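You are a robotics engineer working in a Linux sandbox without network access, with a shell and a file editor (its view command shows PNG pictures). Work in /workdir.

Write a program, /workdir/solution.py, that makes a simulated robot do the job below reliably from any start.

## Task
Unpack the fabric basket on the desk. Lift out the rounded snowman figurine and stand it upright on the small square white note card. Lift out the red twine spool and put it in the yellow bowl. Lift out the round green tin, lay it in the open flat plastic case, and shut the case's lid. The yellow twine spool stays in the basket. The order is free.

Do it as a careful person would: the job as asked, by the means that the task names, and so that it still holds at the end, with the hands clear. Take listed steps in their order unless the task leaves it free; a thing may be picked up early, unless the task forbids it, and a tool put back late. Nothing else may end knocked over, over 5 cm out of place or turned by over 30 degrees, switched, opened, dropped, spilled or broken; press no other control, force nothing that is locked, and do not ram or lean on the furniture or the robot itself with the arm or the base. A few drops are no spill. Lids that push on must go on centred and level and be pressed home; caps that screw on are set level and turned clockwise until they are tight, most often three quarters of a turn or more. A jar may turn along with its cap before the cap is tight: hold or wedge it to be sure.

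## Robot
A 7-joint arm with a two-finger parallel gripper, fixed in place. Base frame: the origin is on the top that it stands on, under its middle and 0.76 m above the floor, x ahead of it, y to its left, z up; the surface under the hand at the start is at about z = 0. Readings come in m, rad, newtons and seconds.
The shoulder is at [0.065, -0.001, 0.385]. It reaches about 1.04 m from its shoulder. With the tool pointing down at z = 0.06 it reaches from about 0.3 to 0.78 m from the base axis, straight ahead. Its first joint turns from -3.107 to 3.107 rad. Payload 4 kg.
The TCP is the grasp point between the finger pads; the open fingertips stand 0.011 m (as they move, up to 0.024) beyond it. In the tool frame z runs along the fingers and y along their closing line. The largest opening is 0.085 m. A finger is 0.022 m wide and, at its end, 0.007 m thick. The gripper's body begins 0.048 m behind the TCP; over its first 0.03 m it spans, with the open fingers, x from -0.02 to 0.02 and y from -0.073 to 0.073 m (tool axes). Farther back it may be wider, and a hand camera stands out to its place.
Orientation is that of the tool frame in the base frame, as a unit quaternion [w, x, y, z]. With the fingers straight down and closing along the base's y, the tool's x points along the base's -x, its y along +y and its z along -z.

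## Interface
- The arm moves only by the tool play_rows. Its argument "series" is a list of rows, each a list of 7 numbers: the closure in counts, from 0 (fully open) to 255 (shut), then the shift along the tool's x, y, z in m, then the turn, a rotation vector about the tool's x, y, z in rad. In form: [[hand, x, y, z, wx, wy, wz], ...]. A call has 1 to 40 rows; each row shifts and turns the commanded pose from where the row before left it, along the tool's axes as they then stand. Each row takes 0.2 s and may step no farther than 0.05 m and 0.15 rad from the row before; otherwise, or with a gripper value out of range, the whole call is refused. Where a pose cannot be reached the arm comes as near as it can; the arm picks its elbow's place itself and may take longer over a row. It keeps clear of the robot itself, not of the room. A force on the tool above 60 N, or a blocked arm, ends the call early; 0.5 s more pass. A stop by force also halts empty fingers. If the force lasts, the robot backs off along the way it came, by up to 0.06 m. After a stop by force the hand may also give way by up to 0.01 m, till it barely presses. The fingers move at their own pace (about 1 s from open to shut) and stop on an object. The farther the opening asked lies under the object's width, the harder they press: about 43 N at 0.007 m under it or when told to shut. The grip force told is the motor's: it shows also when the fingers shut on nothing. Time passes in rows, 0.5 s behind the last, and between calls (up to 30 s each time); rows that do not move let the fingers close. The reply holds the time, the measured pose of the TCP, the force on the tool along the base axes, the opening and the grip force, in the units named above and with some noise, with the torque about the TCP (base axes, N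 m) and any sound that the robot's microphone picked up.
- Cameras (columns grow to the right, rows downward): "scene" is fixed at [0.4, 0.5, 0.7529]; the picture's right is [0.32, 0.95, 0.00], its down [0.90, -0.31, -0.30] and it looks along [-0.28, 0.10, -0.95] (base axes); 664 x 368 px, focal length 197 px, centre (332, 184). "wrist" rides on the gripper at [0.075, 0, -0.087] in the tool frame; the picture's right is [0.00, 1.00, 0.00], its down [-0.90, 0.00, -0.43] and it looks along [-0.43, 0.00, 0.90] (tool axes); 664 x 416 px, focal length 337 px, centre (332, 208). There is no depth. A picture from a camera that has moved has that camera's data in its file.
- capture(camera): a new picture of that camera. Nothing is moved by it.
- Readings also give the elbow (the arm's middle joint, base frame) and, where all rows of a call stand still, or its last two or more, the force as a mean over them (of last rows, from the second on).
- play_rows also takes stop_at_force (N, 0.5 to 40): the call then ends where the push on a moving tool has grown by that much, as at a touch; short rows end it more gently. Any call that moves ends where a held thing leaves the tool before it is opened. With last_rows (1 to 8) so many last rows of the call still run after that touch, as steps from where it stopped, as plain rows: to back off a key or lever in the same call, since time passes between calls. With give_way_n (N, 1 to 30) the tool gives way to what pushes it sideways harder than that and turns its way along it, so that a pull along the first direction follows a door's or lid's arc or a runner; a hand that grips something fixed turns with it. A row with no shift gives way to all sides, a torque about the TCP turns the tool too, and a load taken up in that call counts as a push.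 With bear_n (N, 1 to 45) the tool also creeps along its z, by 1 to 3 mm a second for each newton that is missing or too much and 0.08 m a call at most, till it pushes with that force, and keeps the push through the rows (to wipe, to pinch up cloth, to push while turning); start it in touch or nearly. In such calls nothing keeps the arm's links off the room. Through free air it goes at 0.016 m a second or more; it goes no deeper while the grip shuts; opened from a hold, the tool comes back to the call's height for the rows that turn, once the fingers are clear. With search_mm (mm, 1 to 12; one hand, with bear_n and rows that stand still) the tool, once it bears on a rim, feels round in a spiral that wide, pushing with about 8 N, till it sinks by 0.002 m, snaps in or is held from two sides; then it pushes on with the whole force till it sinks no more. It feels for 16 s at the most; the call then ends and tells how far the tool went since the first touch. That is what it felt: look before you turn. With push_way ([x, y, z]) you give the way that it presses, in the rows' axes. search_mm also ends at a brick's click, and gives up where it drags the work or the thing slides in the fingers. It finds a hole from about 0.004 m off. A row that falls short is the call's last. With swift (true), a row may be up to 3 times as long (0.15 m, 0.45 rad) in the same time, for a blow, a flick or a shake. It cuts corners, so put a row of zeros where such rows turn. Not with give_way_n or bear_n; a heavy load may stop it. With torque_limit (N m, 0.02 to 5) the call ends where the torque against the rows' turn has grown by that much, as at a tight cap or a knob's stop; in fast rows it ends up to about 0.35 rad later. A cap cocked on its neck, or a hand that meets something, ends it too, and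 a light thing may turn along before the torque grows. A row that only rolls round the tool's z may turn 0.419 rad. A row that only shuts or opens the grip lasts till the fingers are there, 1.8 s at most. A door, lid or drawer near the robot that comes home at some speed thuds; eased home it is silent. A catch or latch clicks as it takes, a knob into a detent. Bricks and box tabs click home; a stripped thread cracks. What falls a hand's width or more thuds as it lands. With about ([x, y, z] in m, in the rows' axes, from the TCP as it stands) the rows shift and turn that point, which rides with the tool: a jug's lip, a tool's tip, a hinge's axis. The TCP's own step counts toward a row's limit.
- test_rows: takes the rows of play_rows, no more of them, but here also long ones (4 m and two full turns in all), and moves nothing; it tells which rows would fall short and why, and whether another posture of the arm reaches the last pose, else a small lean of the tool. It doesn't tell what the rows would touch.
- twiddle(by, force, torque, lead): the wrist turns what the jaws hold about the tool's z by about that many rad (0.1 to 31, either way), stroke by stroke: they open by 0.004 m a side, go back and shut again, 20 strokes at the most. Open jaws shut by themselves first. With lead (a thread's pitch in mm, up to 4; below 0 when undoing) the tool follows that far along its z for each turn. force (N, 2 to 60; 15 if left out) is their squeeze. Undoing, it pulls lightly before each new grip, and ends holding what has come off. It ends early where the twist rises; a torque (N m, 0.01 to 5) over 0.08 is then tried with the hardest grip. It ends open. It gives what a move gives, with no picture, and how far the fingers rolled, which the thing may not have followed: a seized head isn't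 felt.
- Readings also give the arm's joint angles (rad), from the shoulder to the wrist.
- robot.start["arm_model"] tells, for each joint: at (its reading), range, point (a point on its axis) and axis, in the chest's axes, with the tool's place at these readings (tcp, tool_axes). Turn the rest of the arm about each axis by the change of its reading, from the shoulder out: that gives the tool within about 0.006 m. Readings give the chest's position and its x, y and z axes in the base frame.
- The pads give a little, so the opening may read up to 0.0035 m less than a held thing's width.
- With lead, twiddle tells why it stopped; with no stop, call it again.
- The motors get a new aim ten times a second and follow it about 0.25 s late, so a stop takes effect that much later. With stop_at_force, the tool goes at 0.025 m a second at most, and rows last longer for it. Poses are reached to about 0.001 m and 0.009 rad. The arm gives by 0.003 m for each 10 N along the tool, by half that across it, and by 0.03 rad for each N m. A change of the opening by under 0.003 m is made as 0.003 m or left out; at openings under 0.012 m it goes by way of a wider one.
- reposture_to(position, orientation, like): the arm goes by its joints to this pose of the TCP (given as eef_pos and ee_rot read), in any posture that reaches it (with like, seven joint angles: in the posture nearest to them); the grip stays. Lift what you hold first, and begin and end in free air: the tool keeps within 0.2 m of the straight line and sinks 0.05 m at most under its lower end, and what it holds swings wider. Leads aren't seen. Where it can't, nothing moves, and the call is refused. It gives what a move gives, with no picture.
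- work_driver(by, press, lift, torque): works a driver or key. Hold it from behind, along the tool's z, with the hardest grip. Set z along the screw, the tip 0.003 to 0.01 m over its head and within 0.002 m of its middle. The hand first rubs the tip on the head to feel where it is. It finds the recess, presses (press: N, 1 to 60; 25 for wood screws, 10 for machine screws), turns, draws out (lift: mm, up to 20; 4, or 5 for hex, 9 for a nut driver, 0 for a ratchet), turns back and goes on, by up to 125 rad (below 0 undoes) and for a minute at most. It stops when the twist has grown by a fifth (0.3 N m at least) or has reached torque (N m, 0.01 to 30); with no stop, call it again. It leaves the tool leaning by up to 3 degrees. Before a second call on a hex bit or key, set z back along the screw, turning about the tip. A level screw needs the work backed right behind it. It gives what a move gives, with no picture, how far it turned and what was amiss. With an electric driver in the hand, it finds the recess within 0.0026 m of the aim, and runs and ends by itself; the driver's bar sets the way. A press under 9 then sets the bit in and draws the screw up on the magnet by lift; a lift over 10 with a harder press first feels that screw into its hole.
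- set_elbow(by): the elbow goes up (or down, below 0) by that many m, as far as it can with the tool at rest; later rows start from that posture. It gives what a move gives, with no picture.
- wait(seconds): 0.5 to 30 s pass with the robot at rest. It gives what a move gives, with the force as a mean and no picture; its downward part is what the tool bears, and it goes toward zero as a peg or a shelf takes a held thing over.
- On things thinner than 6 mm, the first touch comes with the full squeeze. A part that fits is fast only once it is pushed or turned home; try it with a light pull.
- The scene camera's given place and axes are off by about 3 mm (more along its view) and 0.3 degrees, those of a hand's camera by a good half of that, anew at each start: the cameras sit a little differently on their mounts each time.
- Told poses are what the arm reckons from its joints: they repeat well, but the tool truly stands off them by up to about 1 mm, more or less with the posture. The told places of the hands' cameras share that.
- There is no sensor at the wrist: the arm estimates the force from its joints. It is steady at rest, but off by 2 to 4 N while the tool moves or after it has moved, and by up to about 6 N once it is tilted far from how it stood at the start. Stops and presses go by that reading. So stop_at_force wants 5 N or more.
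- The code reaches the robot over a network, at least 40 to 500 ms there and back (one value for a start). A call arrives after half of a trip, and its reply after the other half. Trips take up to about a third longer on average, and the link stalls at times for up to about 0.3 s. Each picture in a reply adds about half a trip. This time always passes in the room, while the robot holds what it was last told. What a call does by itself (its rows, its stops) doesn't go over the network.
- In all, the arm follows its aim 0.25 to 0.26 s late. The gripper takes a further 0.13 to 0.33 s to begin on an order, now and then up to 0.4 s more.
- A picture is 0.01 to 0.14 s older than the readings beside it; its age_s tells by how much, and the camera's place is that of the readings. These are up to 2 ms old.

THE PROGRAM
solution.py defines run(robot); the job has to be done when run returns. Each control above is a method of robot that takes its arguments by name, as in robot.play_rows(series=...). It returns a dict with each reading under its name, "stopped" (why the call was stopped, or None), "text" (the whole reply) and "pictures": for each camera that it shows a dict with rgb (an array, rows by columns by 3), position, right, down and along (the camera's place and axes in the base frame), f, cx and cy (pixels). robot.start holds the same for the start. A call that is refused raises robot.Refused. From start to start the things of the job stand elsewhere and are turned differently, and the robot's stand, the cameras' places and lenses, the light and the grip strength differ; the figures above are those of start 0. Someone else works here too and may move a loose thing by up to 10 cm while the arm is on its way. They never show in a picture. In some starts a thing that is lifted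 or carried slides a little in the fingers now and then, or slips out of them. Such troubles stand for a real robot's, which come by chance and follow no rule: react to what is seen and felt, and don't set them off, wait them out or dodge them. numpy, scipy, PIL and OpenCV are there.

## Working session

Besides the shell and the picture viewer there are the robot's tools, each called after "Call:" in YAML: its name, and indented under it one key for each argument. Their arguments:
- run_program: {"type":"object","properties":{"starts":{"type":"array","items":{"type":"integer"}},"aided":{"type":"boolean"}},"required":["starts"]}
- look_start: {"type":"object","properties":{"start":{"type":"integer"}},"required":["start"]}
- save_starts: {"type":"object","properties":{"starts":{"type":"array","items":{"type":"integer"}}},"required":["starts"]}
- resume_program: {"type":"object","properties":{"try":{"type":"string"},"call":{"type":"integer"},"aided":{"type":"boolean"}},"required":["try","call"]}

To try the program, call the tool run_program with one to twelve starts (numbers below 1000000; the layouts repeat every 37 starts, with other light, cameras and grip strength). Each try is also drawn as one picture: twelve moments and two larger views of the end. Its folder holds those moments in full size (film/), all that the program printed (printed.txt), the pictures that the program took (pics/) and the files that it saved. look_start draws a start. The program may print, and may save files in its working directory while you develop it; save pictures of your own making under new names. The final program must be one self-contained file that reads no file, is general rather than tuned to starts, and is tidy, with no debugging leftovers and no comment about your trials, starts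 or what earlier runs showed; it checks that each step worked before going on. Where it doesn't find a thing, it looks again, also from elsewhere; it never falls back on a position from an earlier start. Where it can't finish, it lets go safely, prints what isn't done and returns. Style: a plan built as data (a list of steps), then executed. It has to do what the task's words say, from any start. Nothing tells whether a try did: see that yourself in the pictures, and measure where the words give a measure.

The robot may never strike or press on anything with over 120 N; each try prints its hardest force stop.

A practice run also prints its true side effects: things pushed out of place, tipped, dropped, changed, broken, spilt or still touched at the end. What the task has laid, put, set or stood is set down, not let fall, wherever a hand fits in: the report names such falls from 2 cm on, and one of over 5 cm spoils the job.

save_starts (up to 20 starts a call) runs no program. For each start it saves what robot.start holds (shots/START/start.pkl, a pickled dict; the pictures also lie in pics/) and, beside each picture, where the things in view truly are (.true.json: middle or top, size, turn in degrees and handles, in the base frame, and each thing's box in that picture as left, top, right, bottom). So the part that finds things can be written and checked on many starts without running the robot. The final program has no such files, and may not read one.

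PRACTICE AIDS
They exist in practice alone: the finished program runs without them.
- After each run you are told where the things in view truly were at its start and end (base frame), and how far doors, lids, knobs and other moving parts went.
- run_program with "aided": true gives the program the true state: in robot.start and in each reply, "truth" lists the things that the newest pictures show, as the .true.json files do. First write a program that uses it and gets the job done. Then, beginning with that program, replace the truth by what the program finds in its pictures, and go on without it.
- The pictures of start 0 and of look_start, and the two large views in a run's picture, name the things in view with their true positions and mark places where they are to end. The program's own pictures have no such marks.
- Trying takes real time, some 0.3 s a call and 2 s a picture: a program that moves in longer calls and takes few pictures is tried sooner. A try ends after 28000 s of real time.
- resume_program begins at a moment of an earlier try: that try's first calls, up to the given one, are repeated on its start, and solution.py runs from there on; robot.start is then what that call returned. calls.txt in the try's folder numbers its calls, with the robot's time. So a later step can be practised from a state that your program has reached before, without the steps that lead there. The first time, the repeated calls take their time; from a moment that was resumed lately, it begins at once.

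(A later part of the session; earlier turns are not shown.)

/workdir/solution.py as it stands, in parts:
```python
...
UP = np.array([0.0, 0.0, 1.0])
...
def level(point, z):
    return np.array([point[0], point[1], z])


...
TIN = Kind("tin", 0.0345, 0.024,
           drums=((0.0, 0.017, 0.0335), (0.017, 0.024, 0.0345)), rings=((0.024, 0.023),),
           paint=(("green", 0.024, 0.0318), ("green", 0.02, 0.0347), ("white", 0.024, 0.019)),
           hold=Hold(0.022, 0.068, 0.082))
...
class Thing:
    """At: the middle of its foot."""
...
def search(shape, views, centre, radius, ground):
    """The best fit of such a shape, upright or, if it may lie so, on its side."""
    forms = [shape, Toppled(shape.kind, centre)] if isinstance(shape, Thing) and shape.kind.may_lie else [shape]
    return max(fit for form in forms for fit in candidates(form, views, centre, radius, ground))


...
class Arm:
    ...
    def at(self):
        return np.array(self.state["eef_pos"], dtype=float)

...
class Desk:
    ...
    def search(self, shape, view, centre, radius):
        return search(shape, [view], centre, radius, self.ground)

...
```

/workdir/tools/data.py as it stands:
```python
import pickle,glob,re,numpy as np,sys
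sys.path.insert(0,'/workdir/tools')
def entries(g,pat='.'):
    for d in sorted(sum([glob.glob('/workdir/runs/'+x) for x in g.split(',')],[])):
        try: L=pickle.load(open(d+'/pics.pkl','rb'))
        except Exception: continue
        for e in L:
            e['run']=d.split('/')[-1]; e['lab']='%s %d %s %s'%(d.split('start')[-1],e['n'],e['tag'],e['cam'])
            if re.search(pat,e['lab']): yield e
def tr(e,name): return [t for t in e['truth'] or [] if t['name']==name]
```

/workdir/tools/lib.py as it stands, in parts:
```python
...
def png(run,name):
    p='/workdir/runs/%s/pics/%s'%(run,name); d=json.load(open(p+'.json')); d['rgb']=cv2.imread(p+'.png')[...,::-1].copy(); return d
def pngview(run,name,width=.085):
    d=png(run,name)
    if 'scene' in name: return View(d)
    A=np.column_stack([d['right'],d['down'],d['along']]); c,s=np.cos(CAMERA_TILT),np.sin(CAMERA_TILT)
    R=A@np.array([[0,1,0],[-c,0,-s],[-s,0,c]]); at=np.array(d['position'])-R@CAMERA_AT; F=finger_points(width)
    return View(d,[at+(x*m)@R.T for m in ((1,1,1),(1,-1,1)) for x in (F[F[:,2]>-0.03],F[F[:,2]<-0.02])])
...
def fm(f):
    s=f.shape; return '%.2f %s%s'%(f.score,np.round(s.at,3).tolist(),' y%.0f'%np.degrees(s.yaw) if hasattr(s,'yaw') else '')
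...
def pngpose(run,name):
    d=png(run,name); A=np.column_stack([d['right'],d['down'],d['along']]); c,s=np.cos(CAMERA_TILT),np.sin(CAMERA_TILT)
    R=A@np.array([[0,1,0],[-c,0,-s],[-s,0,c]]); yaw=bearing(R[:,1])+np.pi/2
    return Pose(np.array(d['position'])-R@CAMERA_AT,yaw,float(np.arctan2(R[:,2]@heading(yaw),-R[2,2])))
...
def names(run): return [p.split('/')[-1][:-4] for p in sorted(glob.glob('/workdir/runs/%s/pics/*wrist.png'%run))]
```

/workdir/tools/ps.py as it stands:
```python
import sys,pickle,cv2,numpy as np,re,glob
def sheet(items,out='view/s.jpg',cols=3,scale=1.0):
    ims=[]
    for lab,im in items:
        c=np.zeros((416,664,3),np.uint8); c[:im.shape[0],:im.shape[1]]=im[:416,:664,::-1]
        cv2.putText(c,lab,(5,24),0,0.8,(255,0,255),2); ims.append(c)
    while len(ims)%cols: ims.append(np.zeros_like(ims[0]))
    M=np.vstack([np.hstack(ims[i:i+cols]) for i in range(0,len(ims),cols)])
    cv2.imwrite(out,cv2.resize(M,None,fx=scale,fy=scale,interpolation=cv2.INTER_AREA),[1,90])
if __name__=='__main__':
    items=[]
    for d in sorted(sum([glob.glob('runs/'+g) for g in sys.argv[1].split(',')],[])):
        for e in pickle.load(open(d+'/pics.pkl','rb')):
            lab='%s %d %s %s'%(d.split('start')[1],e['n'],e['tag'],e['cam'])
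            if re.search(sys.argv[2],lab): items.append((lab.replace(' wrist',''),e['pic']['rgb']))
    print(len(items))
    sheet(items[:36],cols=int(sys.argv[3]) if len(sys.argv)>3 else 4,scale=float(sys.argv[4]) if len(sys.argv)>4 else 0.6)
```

Call:
run_program:
  starts: [445,447,450,452,455,458,461,464,470,473,477,480]
  aided: false

```text
start 445: the program ran to its end; ended at 360 s after 125 calls; force stops 0; side effects: none; picture: runs/026_start445/film.png
truly, at the start (base frame, m): snowman figurine middle [0.495, 0.17, 0.109], turned 135.0 degrees; note card middle [0.675, 0.173, 0.0], turned 170.0 degrees; twine spool middle [0.431, 0.24, 0.068], turned 135.0 degrees; glazed bowl middle [0.63, 0.329, 0.026], turned -44.0 degrees; ring tin middle [0.375, 0.177, 0.049], turned 135.0 degrees; project case top [0.285, 0.457, 0.003], turned 45.0 degrees; project case lid middle [0.22, 0.523, 0.163], turned to 80.0 degrees (shut 0.0, open 88.0); fabric basket middle [0.431, 0.177, 0.113], turned 135.0 degrees; twine spool middle [0.431, 0.106, 0.068], turned 135.0 degrees; pocket folder middle [0.417, 0.184, 0.028], turned 52.0 degrees; pocket folder middle [0.421, 0.194, 0.022], turned 48.0 degrees; pocket folder middle [0.438, 0.198, 0.016], turned 44.0 degrees; pocket folder middle [0.435, 0.209, 0.01], turned 50.0 degrees; pocket folder middle [0.438, 0.219, 0.004], turned 42.0 degrees
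truly, at the end (base frame, m): snowman figurine middle [0.676, 0.172, 0.073], turned 135.0 degrees; note card middle [0.675, 0.173, 0.0], turned 170.0 degrees; twine spool middle [0.627, 0.33, 0.038], turned -154.0 degrees; glazed bowl middle [0.63, 0.329, 0.026], turned -44.0 degrees; ring tin middle [0.291, 0.447, 0.028], turned 106.0 degrees; project case top [0.285, 0.458, 0.003], turned 45.0 degrees; project case lid middle [0.286, 0.457, 0.053], turned to -0.0 degrees (shut 0.0, open 88.0); fabric basket middle [0.431, 0.177, 0.113], turned 135.0 degrees; twine spool middle [0.431, 0.106, 0.068], turned 135.0 degrees; pocket folder middle [0.417, 0.184, 0.028], turned 52.0 degrees; pocket folder middle [0.421, 0.194, 0.022], turned 48.0 degrees; pocket folder middle [0.438, 0.198, 0.016], turned 44.0 degrees; pocket folder middle [0.435, 0.209, 0.01], turned 50.0 degrees; pocket folder middle [0.438, 0.219, 0.004], turned 42.0 degrees; tab box middle [0.527, 0.385, 0.028], turned 55.0 degrees; floor lamp neck middle [0.901, 0.282, 0.45], turned to -0.0 degrees (shut -100.0, open 0.0)
truly, parts that move: project case lid turns from 0 (shut) to 88 (open) degrees: 80 at the start, -0 to 80 on the way, -0 at the end; floor lamp neck turns from -100 (shut) to 0 (open) degrees: -0 at the start, -0 to -0 on the way, -0 at the end
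the job is done

start 447: the program ran to its end; ended at 353 s after 119 calls; force stops 0; side effects: none; picture: runs/026_start447/film.png
truly, at the start (base frame, m): snowman figurine middle [0.495, 0.17, 0.109], turned 135.0 degrees; note card middle [0.675, 0.173, 0.0], turned 170.0 degrees; twine spool middle [0.431, 0.24, 0.068], turned 135.0 degrees; glazed bowl middle [0.627, 0.327, 0.026], turned -132.0 degrees; ring tin middle [0.375, 0.177, 0.049], turned 135.0 degrees; project case top [0.285, 0.457, 0.003], turned 45.0 degrees; project case lid middle [0.22, 0.523, 0.163], turned to 80.0 degrees (shut 0.0, open 88.0); fabric basket middle [0.431, 0.177, 0.113], turned 135.0 degrees; twine spool middle [0.431, 0.106, 0.068], turned 135.0 degrees; pocket folder middle [0.417, 0.184, 0.028], turned 52.0 degrees; pocket folder middle [0.421, 0.194, 0.022], turned 48.0 degrees
truly, at the end (base frame, m): snowman figurine middle [0.675, 0.172, 0.073], turned 136.0 degrees; note card middle [0.675, 0.173, 0.0], turned 170.0 degrees; twine spool middle [0.625, 0.328, 0.038], turned 124.0 degrees; glazed bowl middle [0.627, 0.327, 0.026], turned -132.0 degrees; ring tin middle [0.291, 0.446, 0.028], turned 106.0 degrees; project case top [0.285, 0.458, 0.003], turned 45.0 degrees; project case lid middle [0.286, 0.457, 0.053], turned to -0.0 degrees (shut 0.0, open 88.0); fabric basket middle [0.431, 0.177, 0.113], turned 135.0 degrees; twine spool middle [0.431, 0.106, 0.068], turned 135.0 degrees; pocket folder middle [0.417, 0.184, 0.028], turned 52.0 degrees; pocket folder middle [0.421, 0.194, 0.022], turned 48.0 degrees; pocket folder middle [0.438, 0.198, 0.016], turned 44.0 degrees; pocket folder middle [0.435, 0.209, 0.01],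 turned 50.0 degrees; pocket folder middle [0.438, 0.219, 0.004], turned 42.0 degrees; tab box middle [0.527, 0.385, 0.028], turned 55.0 degrees; floor lamp neck middle [0.901, 0.282, 0.45], turned to -0.0 degrees (shut -100.0, open 0.0)
truly, parts that move: project case lid turns from 0 (shut) to 88 (open) degrees: 80 at the start, -0 to 80 on the way, -0 at the end; floor lamp neck turns from -100 (shut) to 0 (open) degrees: -0 at the start, -0 to -0 on the way, -0 at the end
trouble: the red spool has moved
the job is done

start 450: the program ran to its end; ended at 312 s after 119 calls; force stops 0; side effects: none; picture: runs/026_start450/film.png
truly, at the start (base frame, m): snowman figurine middle [0.424, 0.24, 0.109], turned 135.0 degrees; note card middle [0.605, 0.244, 0.0], turned 170.0 degrees; twine spool middle [0.361, 0.311, 0.068], turned 135.0 degrees; glazed bowl middle [0.573, 0.389, 0.026], turned 135.0 degrees; ring tin middle [0.304, 0.247, 0.049], turned 135.0 degrees; project case top [0.221, 0.554, 0.003], turned -134.0 degrees; project case lid middle [0.287, 0.491, 0.163], turned to 80.0 degrees (shut 0.0, open 88.0); grey curtain middle [0.077, 0.619, 0.672], its own corners [[-0.148, 0.421, 0.041], [0.272, 0.829, 0.037], [0.227, 0.805, 1.305], [-0.109, 0.47, 1.305]], 3% lying open; pearl pack middle [0.141, 0.471, 0.009], turned -134.0 degrees; project case middle [0.221, 0.554, 0.025], turned -134.0 degrees; fabric basket middle [0.361, 0.247, 0.113], turned 135.0 degrees; paper pad middle [0.241, 0.576, 0.01], turned -128.0 degrees; eraser middle [-0.007, 0.361, 0.005], turned 165.0 degrees
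truly, at the end (base frame, m): snowman figurine middle [0.604, 0.244, 0.073], turned 140.0 degrees; note card middle [0.605, 0.244, 0.0], turned 170.0 degrees; twine spool middle [0.571, 0.389, 0.038], turned -165.0 degrees; glazed bowl middle [0.573, 0.389, 0.026], turned 135.0 degrees; ring tin middle [0.213, 0.563, 0.028], turned -127.0 degrees; project case top [0.221, 0.555, 0.003], turned -134.0 degrees; project case lid middle [0.22, 0.556, 0.053], turned to -0.0 degrees (shut 0.0, open 88.0); fabric basket middle [0.36, 0.248, 0.113], turned 135.0 degrees; twine spool middle [0.361, 0.177, 0.068], turned 135.0 degrees; pocket folder middle [0.346, 0.255, 0.028], turned 52.0 degrees; pocket folder middle [0.35, 0.265, 0.022], turned 48.0 degrees; pocket folder middle [0.368, 0.269, 0.016], turned 44.0 degrees; pocket folder middle [0.364, 0.279, 0.01], turned 50.0 degrees; pocket folder middle [0.368, 0.29, 0.004], turned 42.0 degrees; tab box middle [0.456, 0.456, 0.028], turned 55.0 degrees
truly, parts that move: project case lid turns from 0 (shut) to 88 (open) degrees: 80 at the start, -0 to 80 on the way, -0 at the end
the job is done

start 452: the program ran to its end; ended at 301 s after 120 calls; force stops 0; side effects: none; picture: runs/026_start452/film.png
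truly, at the start (base frame, m): snowman figurine middle [0.495, 0.17, 0.109], turned 135.0 degrees; note card middle [0.675, 0.173, 0.0], turned 170.0 degrees; twine spool middle [0.431, 0.24, 0.068], turned 135.0 degrees; glazed bowl middle [0.643, 0.318, 0.026], turned 135.0 degrees; ring tin middle [0.375, 0.177, 0.049], turned 135.0 degrees; project case top [0.328, 0.528, 0.003], turned -136.0 degrees; project case lid middle [0.393, 0.462, 0.163], turned to 80.0 degrees (shut 0.0, open 88.0); grey curtain middle [0.147, 0.549, 0.672], its own corners [[-0.077, 0.35, 0.041], [0.343, 0.759, 0.037], [0.298, 0.735, 1.305], [-0.038, 0.399, 1.305]], 3% lying open; grey curtain middle [-0.216, 0.194, 0.674], its own corners [[-0.434, 0.06, 0.045], [-0.074, 0.396, 0.038], [-0.072, 0.362, 1.304], [-0.387, 0.047, 1.305]], 3% lying open
truly, at the end (base frame, m): snowman figurine middle [0.679, 0.176, 0.073], turned 137.0 degrees; note card middle [0.675, 0.173, 0.0], turned 170.0 degrees; twine spool middle [0.643, 0.316, 0.038], turned -165.0 degrees; glazed bowl middle [0.643, 0.318, 0.026], turned 135.0 degrees; ring tin middle [0.368, 0.562, 0.028], turned -135.0 degrees; project case top [0.328, 0.528, 0.003], turned -136.0 degrees; project case lid middle [0.327, 0.529, 0.053], turned to -0.0 degrees (shut 0.0, open 88.0); fabric basket middle [0.431, 0.177, 0.113], turned 135.0 degrees; twine spool middle [0.431, 0.106, 0.068], turned 135.0 degrees; pocket folder middle [0.417, 0.184, 0.028], turned 52.0 degrees; pocket folder middle [0.421, 0.195, 0.022], turned 48.0 degrees; pocket folder middle [0.438, 0.198, 0.016], turned 44.0 degrees; pocket folder middle [0.435, 0.209, 0.01], turned 50.0 degrees; pocket folder middle [0.438, 0.219, 0.004], turned 42.0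 degrees; tab box middle [0.527, 0.385, 0.028], turned 55.0 degrees
truly, parts that move: project case lid turns from 0 (shut) to 88 (open) degrees: 80 at the start, -0 to 80 on the way, -0 at the end
the job is done

start 455: the program ran to its end; ended at 286 s after 111 calls; force stops 0; side effects: none; picture: runs/026_start455/film.png
truly, at the start (base frame, m): snowman figurine middle [0.354, 0.24, 0.109], turned 135.0 degrees; note card middle [0.534, 0.244, 0.0], turned 170.0 degrees; twine spool middle [0.29, 0.311, 0.068], turned 135.0 degrees; glazed bowl middle [0.474, 0.395, 0.026], turned 139.0 degrees; ring tin middle [0.233, 0.247, 0.049], turned 135.0 degrees; project case top [0.144, 0.528, 0.003], turned 45.0 degrees; project case lid middle [0.078, 0.593, 0.163], turned to 80.0 degrees (shut 0.0, open 88.0); grey curtain middle [0.006, 0.619, 0.672], its own corners [[-0.219, 0.421, 0.041], [0.202, 0.829, 0.037], [0.156, 0.805, 1.305], [-0.18, 0.47, 1.305]], 3% lying open; fabric basket middle [0.29, 0.247, 0.113], turned 135.0 degrees; paper pad middle [0.122, 0.507, 0.01], turned 51.0 degrees; project case middle [0.144, 0.528, 0.025], turned 45.0 degrees; pocket folder middle [0.276, 0.255, 0.028], turned 52.0 degrees; pocket folder middle [0.279, 0.265, 0.022], turned 48.0 degrees; tab box middle [0.385, 0.456, 0.028], turned 55.0 degrees; twine spool middle [0.29, 0.177, 0.068], turned 135.0 degrees
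truly, at the end (base frame, m): snowman figurine middle [0.534, 0.245, 0.073], turned 115.0 degrees; note card middle [0.534, 0.244, 0.0], turned 170.0 degrees; twine spool middle [0.474, 0.395, 0.038], turned -145.0 degrees; glazed bowl middle [0.474, 0.395, 0.026], turned 139.0 degrees; ring tin middle [0.154, 0.52, 0.028], turned 105.0 degrees; project case top [0.144, 0.528, 0.003], turned 45.0 degrees; project case lid middle [0.144, 0.527, 0.053], turned to -0.0 degrees (shut 0.0, open 88.0); fabric basket middle [0.29, 0.248, 0.113], turned 135.0 degrees; twine spool middle [0.29, 0.177, 0.068], turned 135.0 degrees; pocket folder middle [0.276, 0.255, 0.028], turned 52.0 degrees; pocket folder middle [0.279, 0.265, 0.022], turned 48.0 degrees; pocket folder middle [0.297, 0.269, 0.016], turned 44.0 degrees; pocket folder middle [0.293, 0.279, 0.01], turned 50.0 degrees; pocket folder middle [0.297, 0.29, 0.004], turned 42.0 degrees; tab box middle [0.385, 0.456, 0.028], turned 55.0 degrees
truly, parts that move: project case lid turns from 0 (shut) to 88 (open) degrees: 80 at the start, -0 to 80 on the way, -0 at the end
the job is done

start 458: the program ran to its end; ended at 308 s after 109 calls; force stops 0; side effects: none; picture: runs/026_start458/film.png
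truly, at the start (base frame, m): snowman figurine middle [0.354, 0.311, 0.109], turned 135.0 degrees; note card middle [0.534, 0.315, 0.0], turned 170.0 degrees; twine spool middle [0.29, 0.382, 0.068], turned 135.0 degrees; glazed bowl middle [0.486, 0.451, 0.026], turned 135.0 degrees; ring tin middle [0.233, 0.318, 0.049], turned 135.0 degrees; project case top [0.144, 0.599, 0.003], turned 45.0 degrees; project case lid middle [0.078, 0.664, 0.163], turned to 80.0 degrees (shut 0.0, open 88.0); grey curtain middle [0.006, 0.69, 0.672], its own corners [[-0.219, 0.491, 0.041], [0.202, 0.9, 0.037], [0.156, 0.876, 1.305], [-0.18, 0.54, 1.305]], 3% lying open; grey curtain middle [-0.358, 0.336, 0.674], its own corners [[-0.575, 0.201, 0.045], [-0.215, 0.537, 0.038], [-0.214, 0.503, 1.304], [-0.528, 0.189, 1.305]], 3% lying open; eraser middle [-0.078, 0.431, 0.005], turned 165.0 degrees
truly, at the end (base frame, m): snowman figurine middle [0.534, 0.315, 0.073], turned 115.0 degrees; note card middle [0.534, 0.315, 0.0], turned 170.0 degrees; twine spool middle [0.485, 0.452, 0.038], turned -155.0 degrees; glazed bowl middle [0.486, 0.451, 0.026], turned 135.0 degrees; ring tin middle [0.153, 0.59, 0.028], turned 105.0 degrees; project case top [0.144, 0.599, 0.003], turned 45.0 degrees; project case lid middle [0.144, 0.598, 0.053], turned to -0.0 degrees (shut 0.0, open 88.0); fabric basket middle [0.29, 0.318, 0.113], turned 135.0 degrees; twine spool middle [0.29, 0.248, 0.068], turned 135.0 degrees; pocket folder middle [0.276, 0.325, 0.028], turned 52.0 degrees; pocket folder middle [0.279, 0.336, 0.022], turned 48.0 degrees; pocket folder middle [0.297, 0.339, 0.016], turned 44.0 degrees; pocket folder middle [0.293, 0.35, 0.01], turned 50.0 degrees; pocket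 folder middle [0.297, 0.361, 0.004], turned 42.0 degrees; tab box middle [0.385, 0.527, 0.028], turned 55.0 degrees
truly, parts that move: project case lid turns from 0 (shut) to 88 (open) degrees: 80 at the start, -0 to 80 on the way, -0 at the end
the job is done

start 461: the program ran to its end; ended at 343 s after 121 calls; force stops 0; side effects: none; picture: runs/026_start461/film.png
truly, at the start (base frame, m): snowman figurine middle [0.318, 0.205, 0.109], turned 135.0 degrees; note card middle [0.499, 0.209, 0.0], turned 170.0 degrees; twine spool middle [0.255, 0.276, 0.068], turned 135.0 degrees; glazed bowl middle [0.467, 0.354, 0.026], turned 135.0 degrees; ring tin middle [0.198, 0.212, 0.049], turned 135.0 degrees; project case top [0.108, 0.493, 0.003], turned 45.0 degrees; project case lid middle [0.043, 0.558, 0.163], turned to 80.0 degrees (shut 0.0, open 88.0); floor lamp neck middle [0.724, 0.317, 0.45], turned to -0.0 degrees (shut -100.0, open 0.0); fabric basket middle [0.255, 0.212, 0.113], turned 135.0 degrees
truly, at the end (base frame, m): snowman figurine middle [0.499, 0.21, 0.073], turned 115.0 degrees; note card middle [0.498, 0.209, 0.0], turned 170.0 degrees; twine spool middle [0.464, 0.352, 0.038], turned -155.0 degrees; glazed bowl middle [0.467, 0.354, 0.026], turned 135.0 degrees; ring tin middle [0.115, 0.482, 0.028], turned 105.0 degrees; project case top [0.108, 0.493, 0.003], turned 45.0 degrees; project case lid middle [0.109, 0.492, 0.053], turned to -0.0 degrees (shut 0.0, open 88.0); fabric basket middle [0.255, 0.212, 0.113], turned 135.0 degrees; twine spool middle [0.255, 0.141, 0.068], turned 135.0 degrees; pocket folder middle [0.24, 0.219, 0.028], turned 52.0 degrees; pocket folder middle [0.244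, 0.23, 0.022], turned 48.0 degrees; pocket folder middle [0.262, 0.233, 0.016], turned 44.0 degrees; pocket folder middle [0.258, 0.244, 0.01], turned 50.0 degrees; pocket folder middle [0.262, 0.255, 0.004], turned 42.0 degrees; tab box middle [0.35, 0.421, 0.028], turned 55.0 degrees; floor lamp neck middle [0.724, 0.317, 0.45], turned to -0.0 degrees (shut -100.0, open 0.0)
truly, parts that move: project case lid turns from 0 (shut) to 88 (open) degrees: 80 at the start, -0 to 80 on the way, -0 at the end; floor lamp neck turns from -100 (shut) to 0 (open) degrees: -0 at the start, -0 to -0 on the way, -0 at the end
the job is done

start 464: the program ran to its end; ended at 326 s after 109 calls; force stops 0; side effects: none; picture: runs/026_start464/film.png
truly, at the start (base frame, m): snowman figurine middle [0.46, 0.205, 0.109], turned 135.0 degrees; note card middle [0.64, 0.209, 0.0], turned 170.0 degrees; twine spool middle [0.396, 0.276, 0.068], turned 135.0 degrees; glazed bowl middle [0.608, 0.354, 0.026], turned 135.0 degrees; ring tin middle [0.339, 0.212, 0.049], turned 135.0 degrees; project case top [0.25, 0.493, 0.003], turned 45.0 degrees; project case lid middle [0.184, 0.558, 0.163], turned to 80.0 degrees (shut 0.0, open 88.0); fabric basket middle [0.396, 0.212, 0.113], turned 135.0 degrees; twine spool middle [0.396, 0.141, 0.068], turned 135.0 degrees
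truly, at the end (base frame, m): snowman figurine middle [0.639, 0.207, 0.073], turned 136.0 degrees; note card middle [0.64, 0.209, 0.0], turned 170.0 degrees; twine spool middle [0.606, 0.354, 0.038], turned -165.0 degrees; glazed bowl middle [0.608, 0.354, 0.026], turned 135.0 degrees; ring tin middle [0.259, 0.484, 0.028], turned 95.0 degrees; project case top [0.25, 0.493, 0.003], turned 45.0 degrees; project case lid middle [0.251, 0.492, 0.053], turned to -0.0 degrees (shut 0.0, open 88.0); fabric basket middle [0.396, 0.212, 0.113], turned 135.0 degrees; twine spool middle [0.396, 0.141, 0.068], turned 135.0 degrees; pocket folder middle [0.382, 0.219, 0.028], turned 52.0 degrees; pocket folder middle [0.385, 0.23, 0.022], turned 48.0 degrees; pocket folder middle [0.403, 0.233, 0.016], turned 44.0 degrees; pocket folder middle [0.4, 0.244, 0.01], turned 50.0 degrees; pocket folder middle [0.403, 0.255, 0.004], turned 42.0 degrees; tab box middle [0.491, 0.421, 0.028], turned 55.0 degrees; floor lamp neck middle [0.865, 0.317, 0.45], turned to -0.0 degrees (shut -100.0, open 0.0)
truly, parts that move: project case lid turns from 0 (shut) to 88 (open) degrees: 80 at the start, -0 to 80 on the way, -0 at the end; floor lamp neck turns from -100 (shut) to 0 (open) degrees: -0 at the start, -0 to -0 on the way, -0 at the end
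the job is done

start 470: the program ran to its end; ended at 341 s after 118 calls; force stops 0; side effects: none; picture: runs/026_start470/film.png
truly, at the start (base frame, m): snowman figurine middle [0.424, 0.24, 0.109], turned 135.0 degrees; note card middle [0.605, 0.244, 0.0], turned 170.0 degrees; twine spool middle [0.361, 0.311, 0.068], turned 135.0 degrees; glazed bowl middle [0.573, 0.389, 0.026], turned 135.0 degrees; ring tin middle [0.304, 0.247, 0.049], turned 135.0 degrees; project case top [0.214, 0.528, 0.003], turned 45.0 degrees; project case lid middle [0.149, 0.593, 0.163], turned to 80.0 degrees (shut 0.0, open 88.0); grey curtain middle [0.077, 0.619, 0.672], its own corners [[-0.148, 0.421, 0.041], [0.272, 0.829, 0.037], [0.227, 0.805, 1.305], [-0.109, 0.47, 1.305]], 3% lying open; fabric basket middle [0.361, 0.247, 0.113], turned 135.0 degrees
truly, at the end (base frame, m): snowman figurine middle [0.603, 0.246, 0.073], turned 136.0 degrees; note card middle [0.604, 0.244, 0.0], turned 170.0 degrees; twine spool middle [0.573, 0.391, 0.038], turned 133.0 degrees; glazed bowl middle [0.573, 0.389, 0.026], turned 135.0 degrees; ring tin middle [0.222, 0.517, 0.028], turned 106.0 degrees; project case top [0.214, 0.528, 0.003], turned 45.0 degrees; project case lid middle [0.215, 0.527, 0.053], turned to -0.0 degrees (shut 0.0, open 88.0); fabric basket middle [0.361, 0.247, 0.113], turned 135.0 degrees; twine spool middle [0.361, 0.177, 0.068], turned 135.0 degrees; pocket folder middle [0.347, 0.255, 0.028], turned 52.0 degrees; pocket folder middle [0.35, 0.265, 0.022], turned 48.0 degrees; pocket folder middle [0.368, 0.269, 0.016], turned 44.0 degrees; pocket folder middle [0.364, 0.279, 0.01], turned 50.0 degrees; pocket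 folder middle [0.368, 0.29, 0.004], turned 42.0 degrees; tab box middle [0.456, 0.456, 0.028], turned 55.0 degrees; floor lamp neck middle [0.83, 0.353, 0.45], turned to -0.0 degrees (shut -100.0, open 0.0)
truly, parts that move: project case lid turns from 0 (shut) to 88 (open) degrees: 80 at the start, -0 to 80 on the way, -0 at the end; floor lamp neck turns from -100 (shut) to 0 (open) degrees: -0 at the start, -0 to -0 on the way, -0 at the end
trouble: the red spool has moved
the job is done

start 473: the program ran to its end; ended at 293 s after 111 calls; force stops 0; side effects: none; picture: runs/026_start473/film.png
truly, at the start (base frame, m): snowman figurine middle [0.424, 0.24, 0.109], turned 135.0 degrees; note card middle [0.605, 0.244, 0.0], turned 170.0 degrees; twine spool middle [0.361, 0.311, 0.068], turned 135.0 degrees; glazed bowl middle [0.573, 0.389, 0.026], turned 135.0 degrees; ring tin middle [0.304, 0.247, 0.049], turned 135.0 degrees; project case top [0.214, 0.528, 0.003], turned 45.0 degrees; project case lid middle [0.149, 0.593, 0.163], turned to 80.0 degrees (shut 0.0, open 88.0); grey curtain middle [0.077, 0.619, 0.672], its own corners [[-0.148, 0.421, 0.041], [0.272, 0.829, 0.037], [0.227, 0.805, 1.305], [-0.109, 0.47, 1.305]], 3% lying open; fabric basket middle [0.361, 0.247, 0.113], turned 135.0 degrees
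truly, at the end (base frame, m): snowman figurine middle [0.605, 0.242, 0.073], turned 135.0 degrees; note card middle [0.605, 0.244, 0.0], turned 170.0 degrees; twine spool middle [0.572, 0.389, 0.038], turned -164.0 degrees; glazed bowl middle [0.573, 0.389, 0.026], turned 135.0 degrees; ring tin middle [0.176, 0.505, 0.028], turned 106.0 degrees; project case top [0.214, 0.528, 0.003], turned 45.0 degrees; project case lid middle [0.215, 0.527, 0.053], turned to -0.0 degrees (shut 0.0, open 88.0); fabric basket middle [0.361, 0.247, 0.113], turned 135.0 degrees; twine spool middle [0.361, 0.177, 0.068], turned 135.0 degrees; pocket folder middle [0.347, 0.255, 0.028], turned 52.0 degrees; pocket folder middle [0.35, 0.265, 0.022], turned 48.0 degrees; pocket folder middle [0.368, 0.269, 0.016], turned 44.0 degrees; pocket folder middle [0.364, 0.279, 0.01], turned 50.0 degrees; pocket folder middle [0.368, 0.29, 0.004], turned 42.0 degrees; tab box middle [0.456, 0.456, 0.028], turned 55.0 degrees; floor lamp neck middle [0.83, 0.353, 0.45], turned to -0.0 degrees (shut -100.0, open 0.0)
truly, parts that move: project case lid turns from 0 (shut) to 88 (open) degrees: 80 at the start, -0 to 80 on the way, -0 at the end; floor lamp neck turns from -100 (shut) to 0 (open) degrees: -0 at the start, -0 to -0 on the way, -0 at the end
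the job is done

start 477: the program ran to its end; ended at 382 s after 126 calls; force stops 0; side effects: none; picture: runs/026_start477/film.png
truly, at the start (base frame, m): snowman figurine middle [0.424, 0.24, 0.109], turned 135.0 degrees; note card middle [0.605, 0.244, 0.0], turned 170.0 degrees; twine spool middle [0.361, 0.311, 0.068], turned 135.0 degrees; glazed bowl middle [0.573, 0.389, 0.026], turned 135.0 degrees; ring tin middle [0.304, 0.247, 0.049], turned 135.0 degrees; project case top [0.214, 0.528, 0.003], turned 45.0 degrees; project case lid middle [0.149, 0.593, 0.163], turned to 80.0 degrees (shut 0.0, open 88.0); fabric basket middle [0.361, 0.247, 0.113], turned 135.0 degrees; twine spool middle [0.361, 0.177, 0.068], turned 135.0 degrees; floor lamp neck middle [0.83, 0.353, 0.45], turned to -0.0 degrees (shut -100.0, open 0.0)
truly, at the end (base frame, m): snowman figurine middle [0.603, 0.245, 0.073], turned 135.0 degrees; note card middle [0.603, 0.244, 0.0], turned 170.0 degrees; twine spool middle [0.572, 0.392, 0.038], turned 136.0 degrees; glazed bowl middle [0.573, 0.389, 0.026], turned 135.0 degrees; ring tin middle [0.223, 0.518, 0.028], turned 105.0 degrees; project case top [0.214, 0.528, 0.003], turned 45.0 degrees; project case lid middle [0.215, 0.527, 0.053], turned to -0.0 degrees (shut 0.0, open 88.0); fabric basket middle [0.361, 0.248, 0.113], turned 135.0 degrees; twine spool middle [0.361, 0.177, 0.068], turned 135.0 degrees; pocket folder middle [0.347, 0.255, 0.028], turned 52.0 degrees; pocket folder middle [0.35, 0.265, 0.022], turned 48.0 degrees; pocket folder middle [0.368, 0.269, 0.016], turned 44.0 degrees; pocket folder middle [0.364, 0.279, 0.01], turned 50.0 degrees; pocket folder middle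 [0.368, 0.29, 0.004], turned 42.0 degrees; tab box middle [0.456, 0.456, 0.028], turned 55.0 degrees
truly, parts that move: project case lid turns from 0 (shut) to 88 (open) degrees: 80 at the start, -0 to 80 on the way, -0 at the end; floor lamp neck turns from -100 (shut) to 0 (open) degrees: -0 at the start, -0 to -0 on the way, -0 at the end
the job is done

start 480: the program ran to its end; ended at 334 s after 127 calls; force stops 0; side effects: none; picture: runs/026_start480/film.png
truly, at the start (base frame, m): snowman figurine middle [0.424, 0.24, 0.109], turned 135.0 degrees; note card middle [0.605, 0.244, 0.0], turned 170.0 degrees; twine spool middle [0.361, 0.311, 0.068], turned 135.0 degrees; glazed bowl middle [0.573, 0.389, 0.026], turned 135.0 degrees; ring tin middle [0.304, 0.247, 0.049], turned 135.0 degrees; project case top [0.214, 0.528, 0.003], turned 45.0 degrees; project case lid middle [0.149, 0.593, 0.163], turned to 80.0 degrees (shut 0.0, open 88.0); grey curtain middle [0.077, 0.619, 0.672], its own corners [[-0.148, 0.421, 0.041], [0.272, 0.829, 0.037], [0.227, 0.805, 1.305], [-0.109, 0.47, 1.305]], 3% lying open; fabric basket middle [0.361, 0.247, 0.113], turned 135.0 degrees
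truly, at the end (base frame, m): snowman figurine middle [0.603, 0.242, 0.073], turned 141.0 degrees; note card middle [0.604, 0.244, 0.0], turned 170.0 degrees; twine spool middle [0.571, 0.39, 0.038], turned -165.0 degrees; glazed bowl middle [0.573, 0.389, 0.026], turned 135.0 degrees; ring tin middle [0.223, 0.521, 0.028], turned -163.0 degrees; project case top [0.214, 0.528, 0.003], turned 45.0 degrees; project case lid middle [0.215, 0.527, 0.053], turned to -0.0 degrees (shut 0.0, open 88.0); fabric basket middle [0.361, 0.248, 0.113], turned 135.0 degrees; twine spool middle [0.361, 0.177, 0.068], turned 135.0 degrees; pocket folder middle [0.347, 0.255, 0.028], turned 52.0 degrees; pocket folder middle [0.35, 0.265, 0.022], turned 48.0 degrees; pocket folder middle [0.368, 0.269, 0.016], turned 44.0 degrees; pocket folder middle [0.364, 0.279, 0.01], turned 50.0 degrees; pocket folder middle [0.368, 0.29, 0.004], turned 42.0 degrees; tab box middle [0.456, 0.456, 0.028], turned 55.0 degrees
truly, parts that move: project case lid turns from 0 (shut) to 88 (open) degrees: 80 at the start, -0 to 80 on the way, -0 at the end
trouble: the tin has moved
the job is done
```

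```bash
cd /workdir; cmp solution.py dev/final_026.py && cmp solution.py runs/026_start480/solution.py && echo same; cat > /tmp/t.py <<'E'
exec(open('/workdir/tools/lib.py').read())
from ps import sheet
items=[]
for run in ('026_start452','026_start473'):
    N=names(run)[-6:]
    for n in N:
        v=pngview(run,n); c={'026_start452':(.328,.528),'026_start473':(.214,.528)}[run]
        f=search(Thing(TIN,UP),[v],np.array([*c,0]),.12,lambda q:level(q,.016)); print(run,n,fm(f),'tcp z %.2f'%pngpose(run,n).at[2])
    items+=[(run[-3:]+' '+n,png(run,n)['rgb']) for n in N[1:5]]
sheet(items,cols=4,scale=.48)
E
python3 /tmp/t.py; cat runs/026_start4*/printed.txt | sort | uniq -c
```

```text
same
026_start452 112_wrist 0.18 [0.243, 0.581, 0.016] tcp z 0.34
026_start452 115_wrist 0.27 [0.305, 0.471, 0.016] tcp z 0.11
026_start452 123_wrist 0.65 [0.321, 0.539, 0.016] tcp z 0.36
026_start452 126_wrist 0.65 [0.321, 0.539, 0.016] tcp z 0.36
026_start452 144_wrist 0.26 [0.372, 0.561, 0.016] tcp z 0.36
026_start452 147_wrist 0.22 [0.371, 0.56, 0.016] tcp z 0.36
026_start473 103_wrist 0.19 [0.106, 0.552, 0.016] tcp z 0.34
026_start473 107_wrist 0.30 [0.172, 0.554, 0.016] tcp z 0.11
026_start473 115_wrist 0.68 [0.227, 0.515, 0.016] tcp z 0.36
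026_start473 119_wrist 0.67 [0.227, 0.515, 0.016] tcp z 0.36
026_start473 136_wrist 0.19 [0.312, 0.587, 0.016] tcp z 0.36
026_start473 139_wrist 0.17 [0.32, 0.581, 0.016] tcp z 0.36
     12 the job is done
      2 trouble: the red spool has moved
      1 trouble: the tin has moved
```

View /workdir/view/s.jpg

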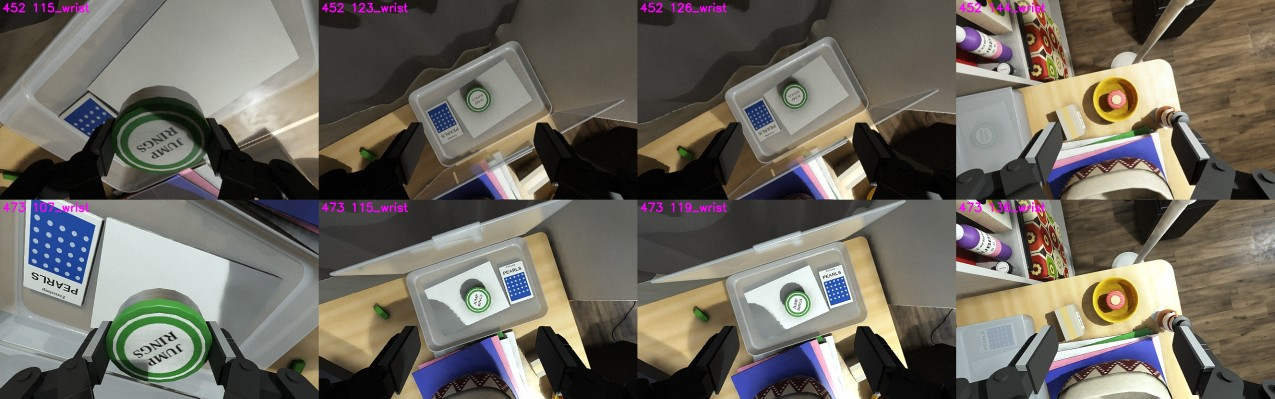

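View /workdir/runs/026_start452/film.png

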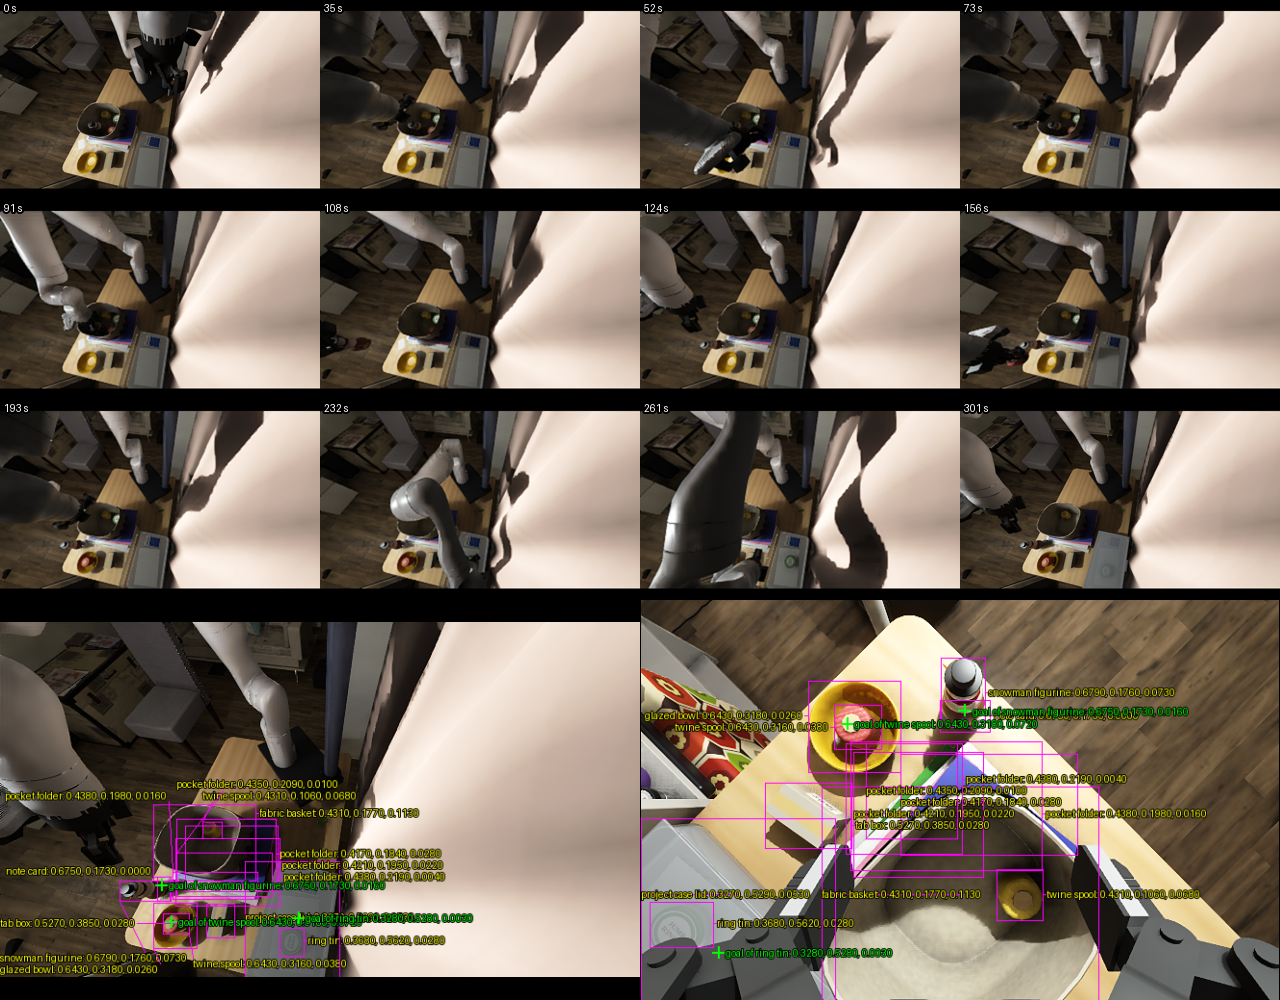

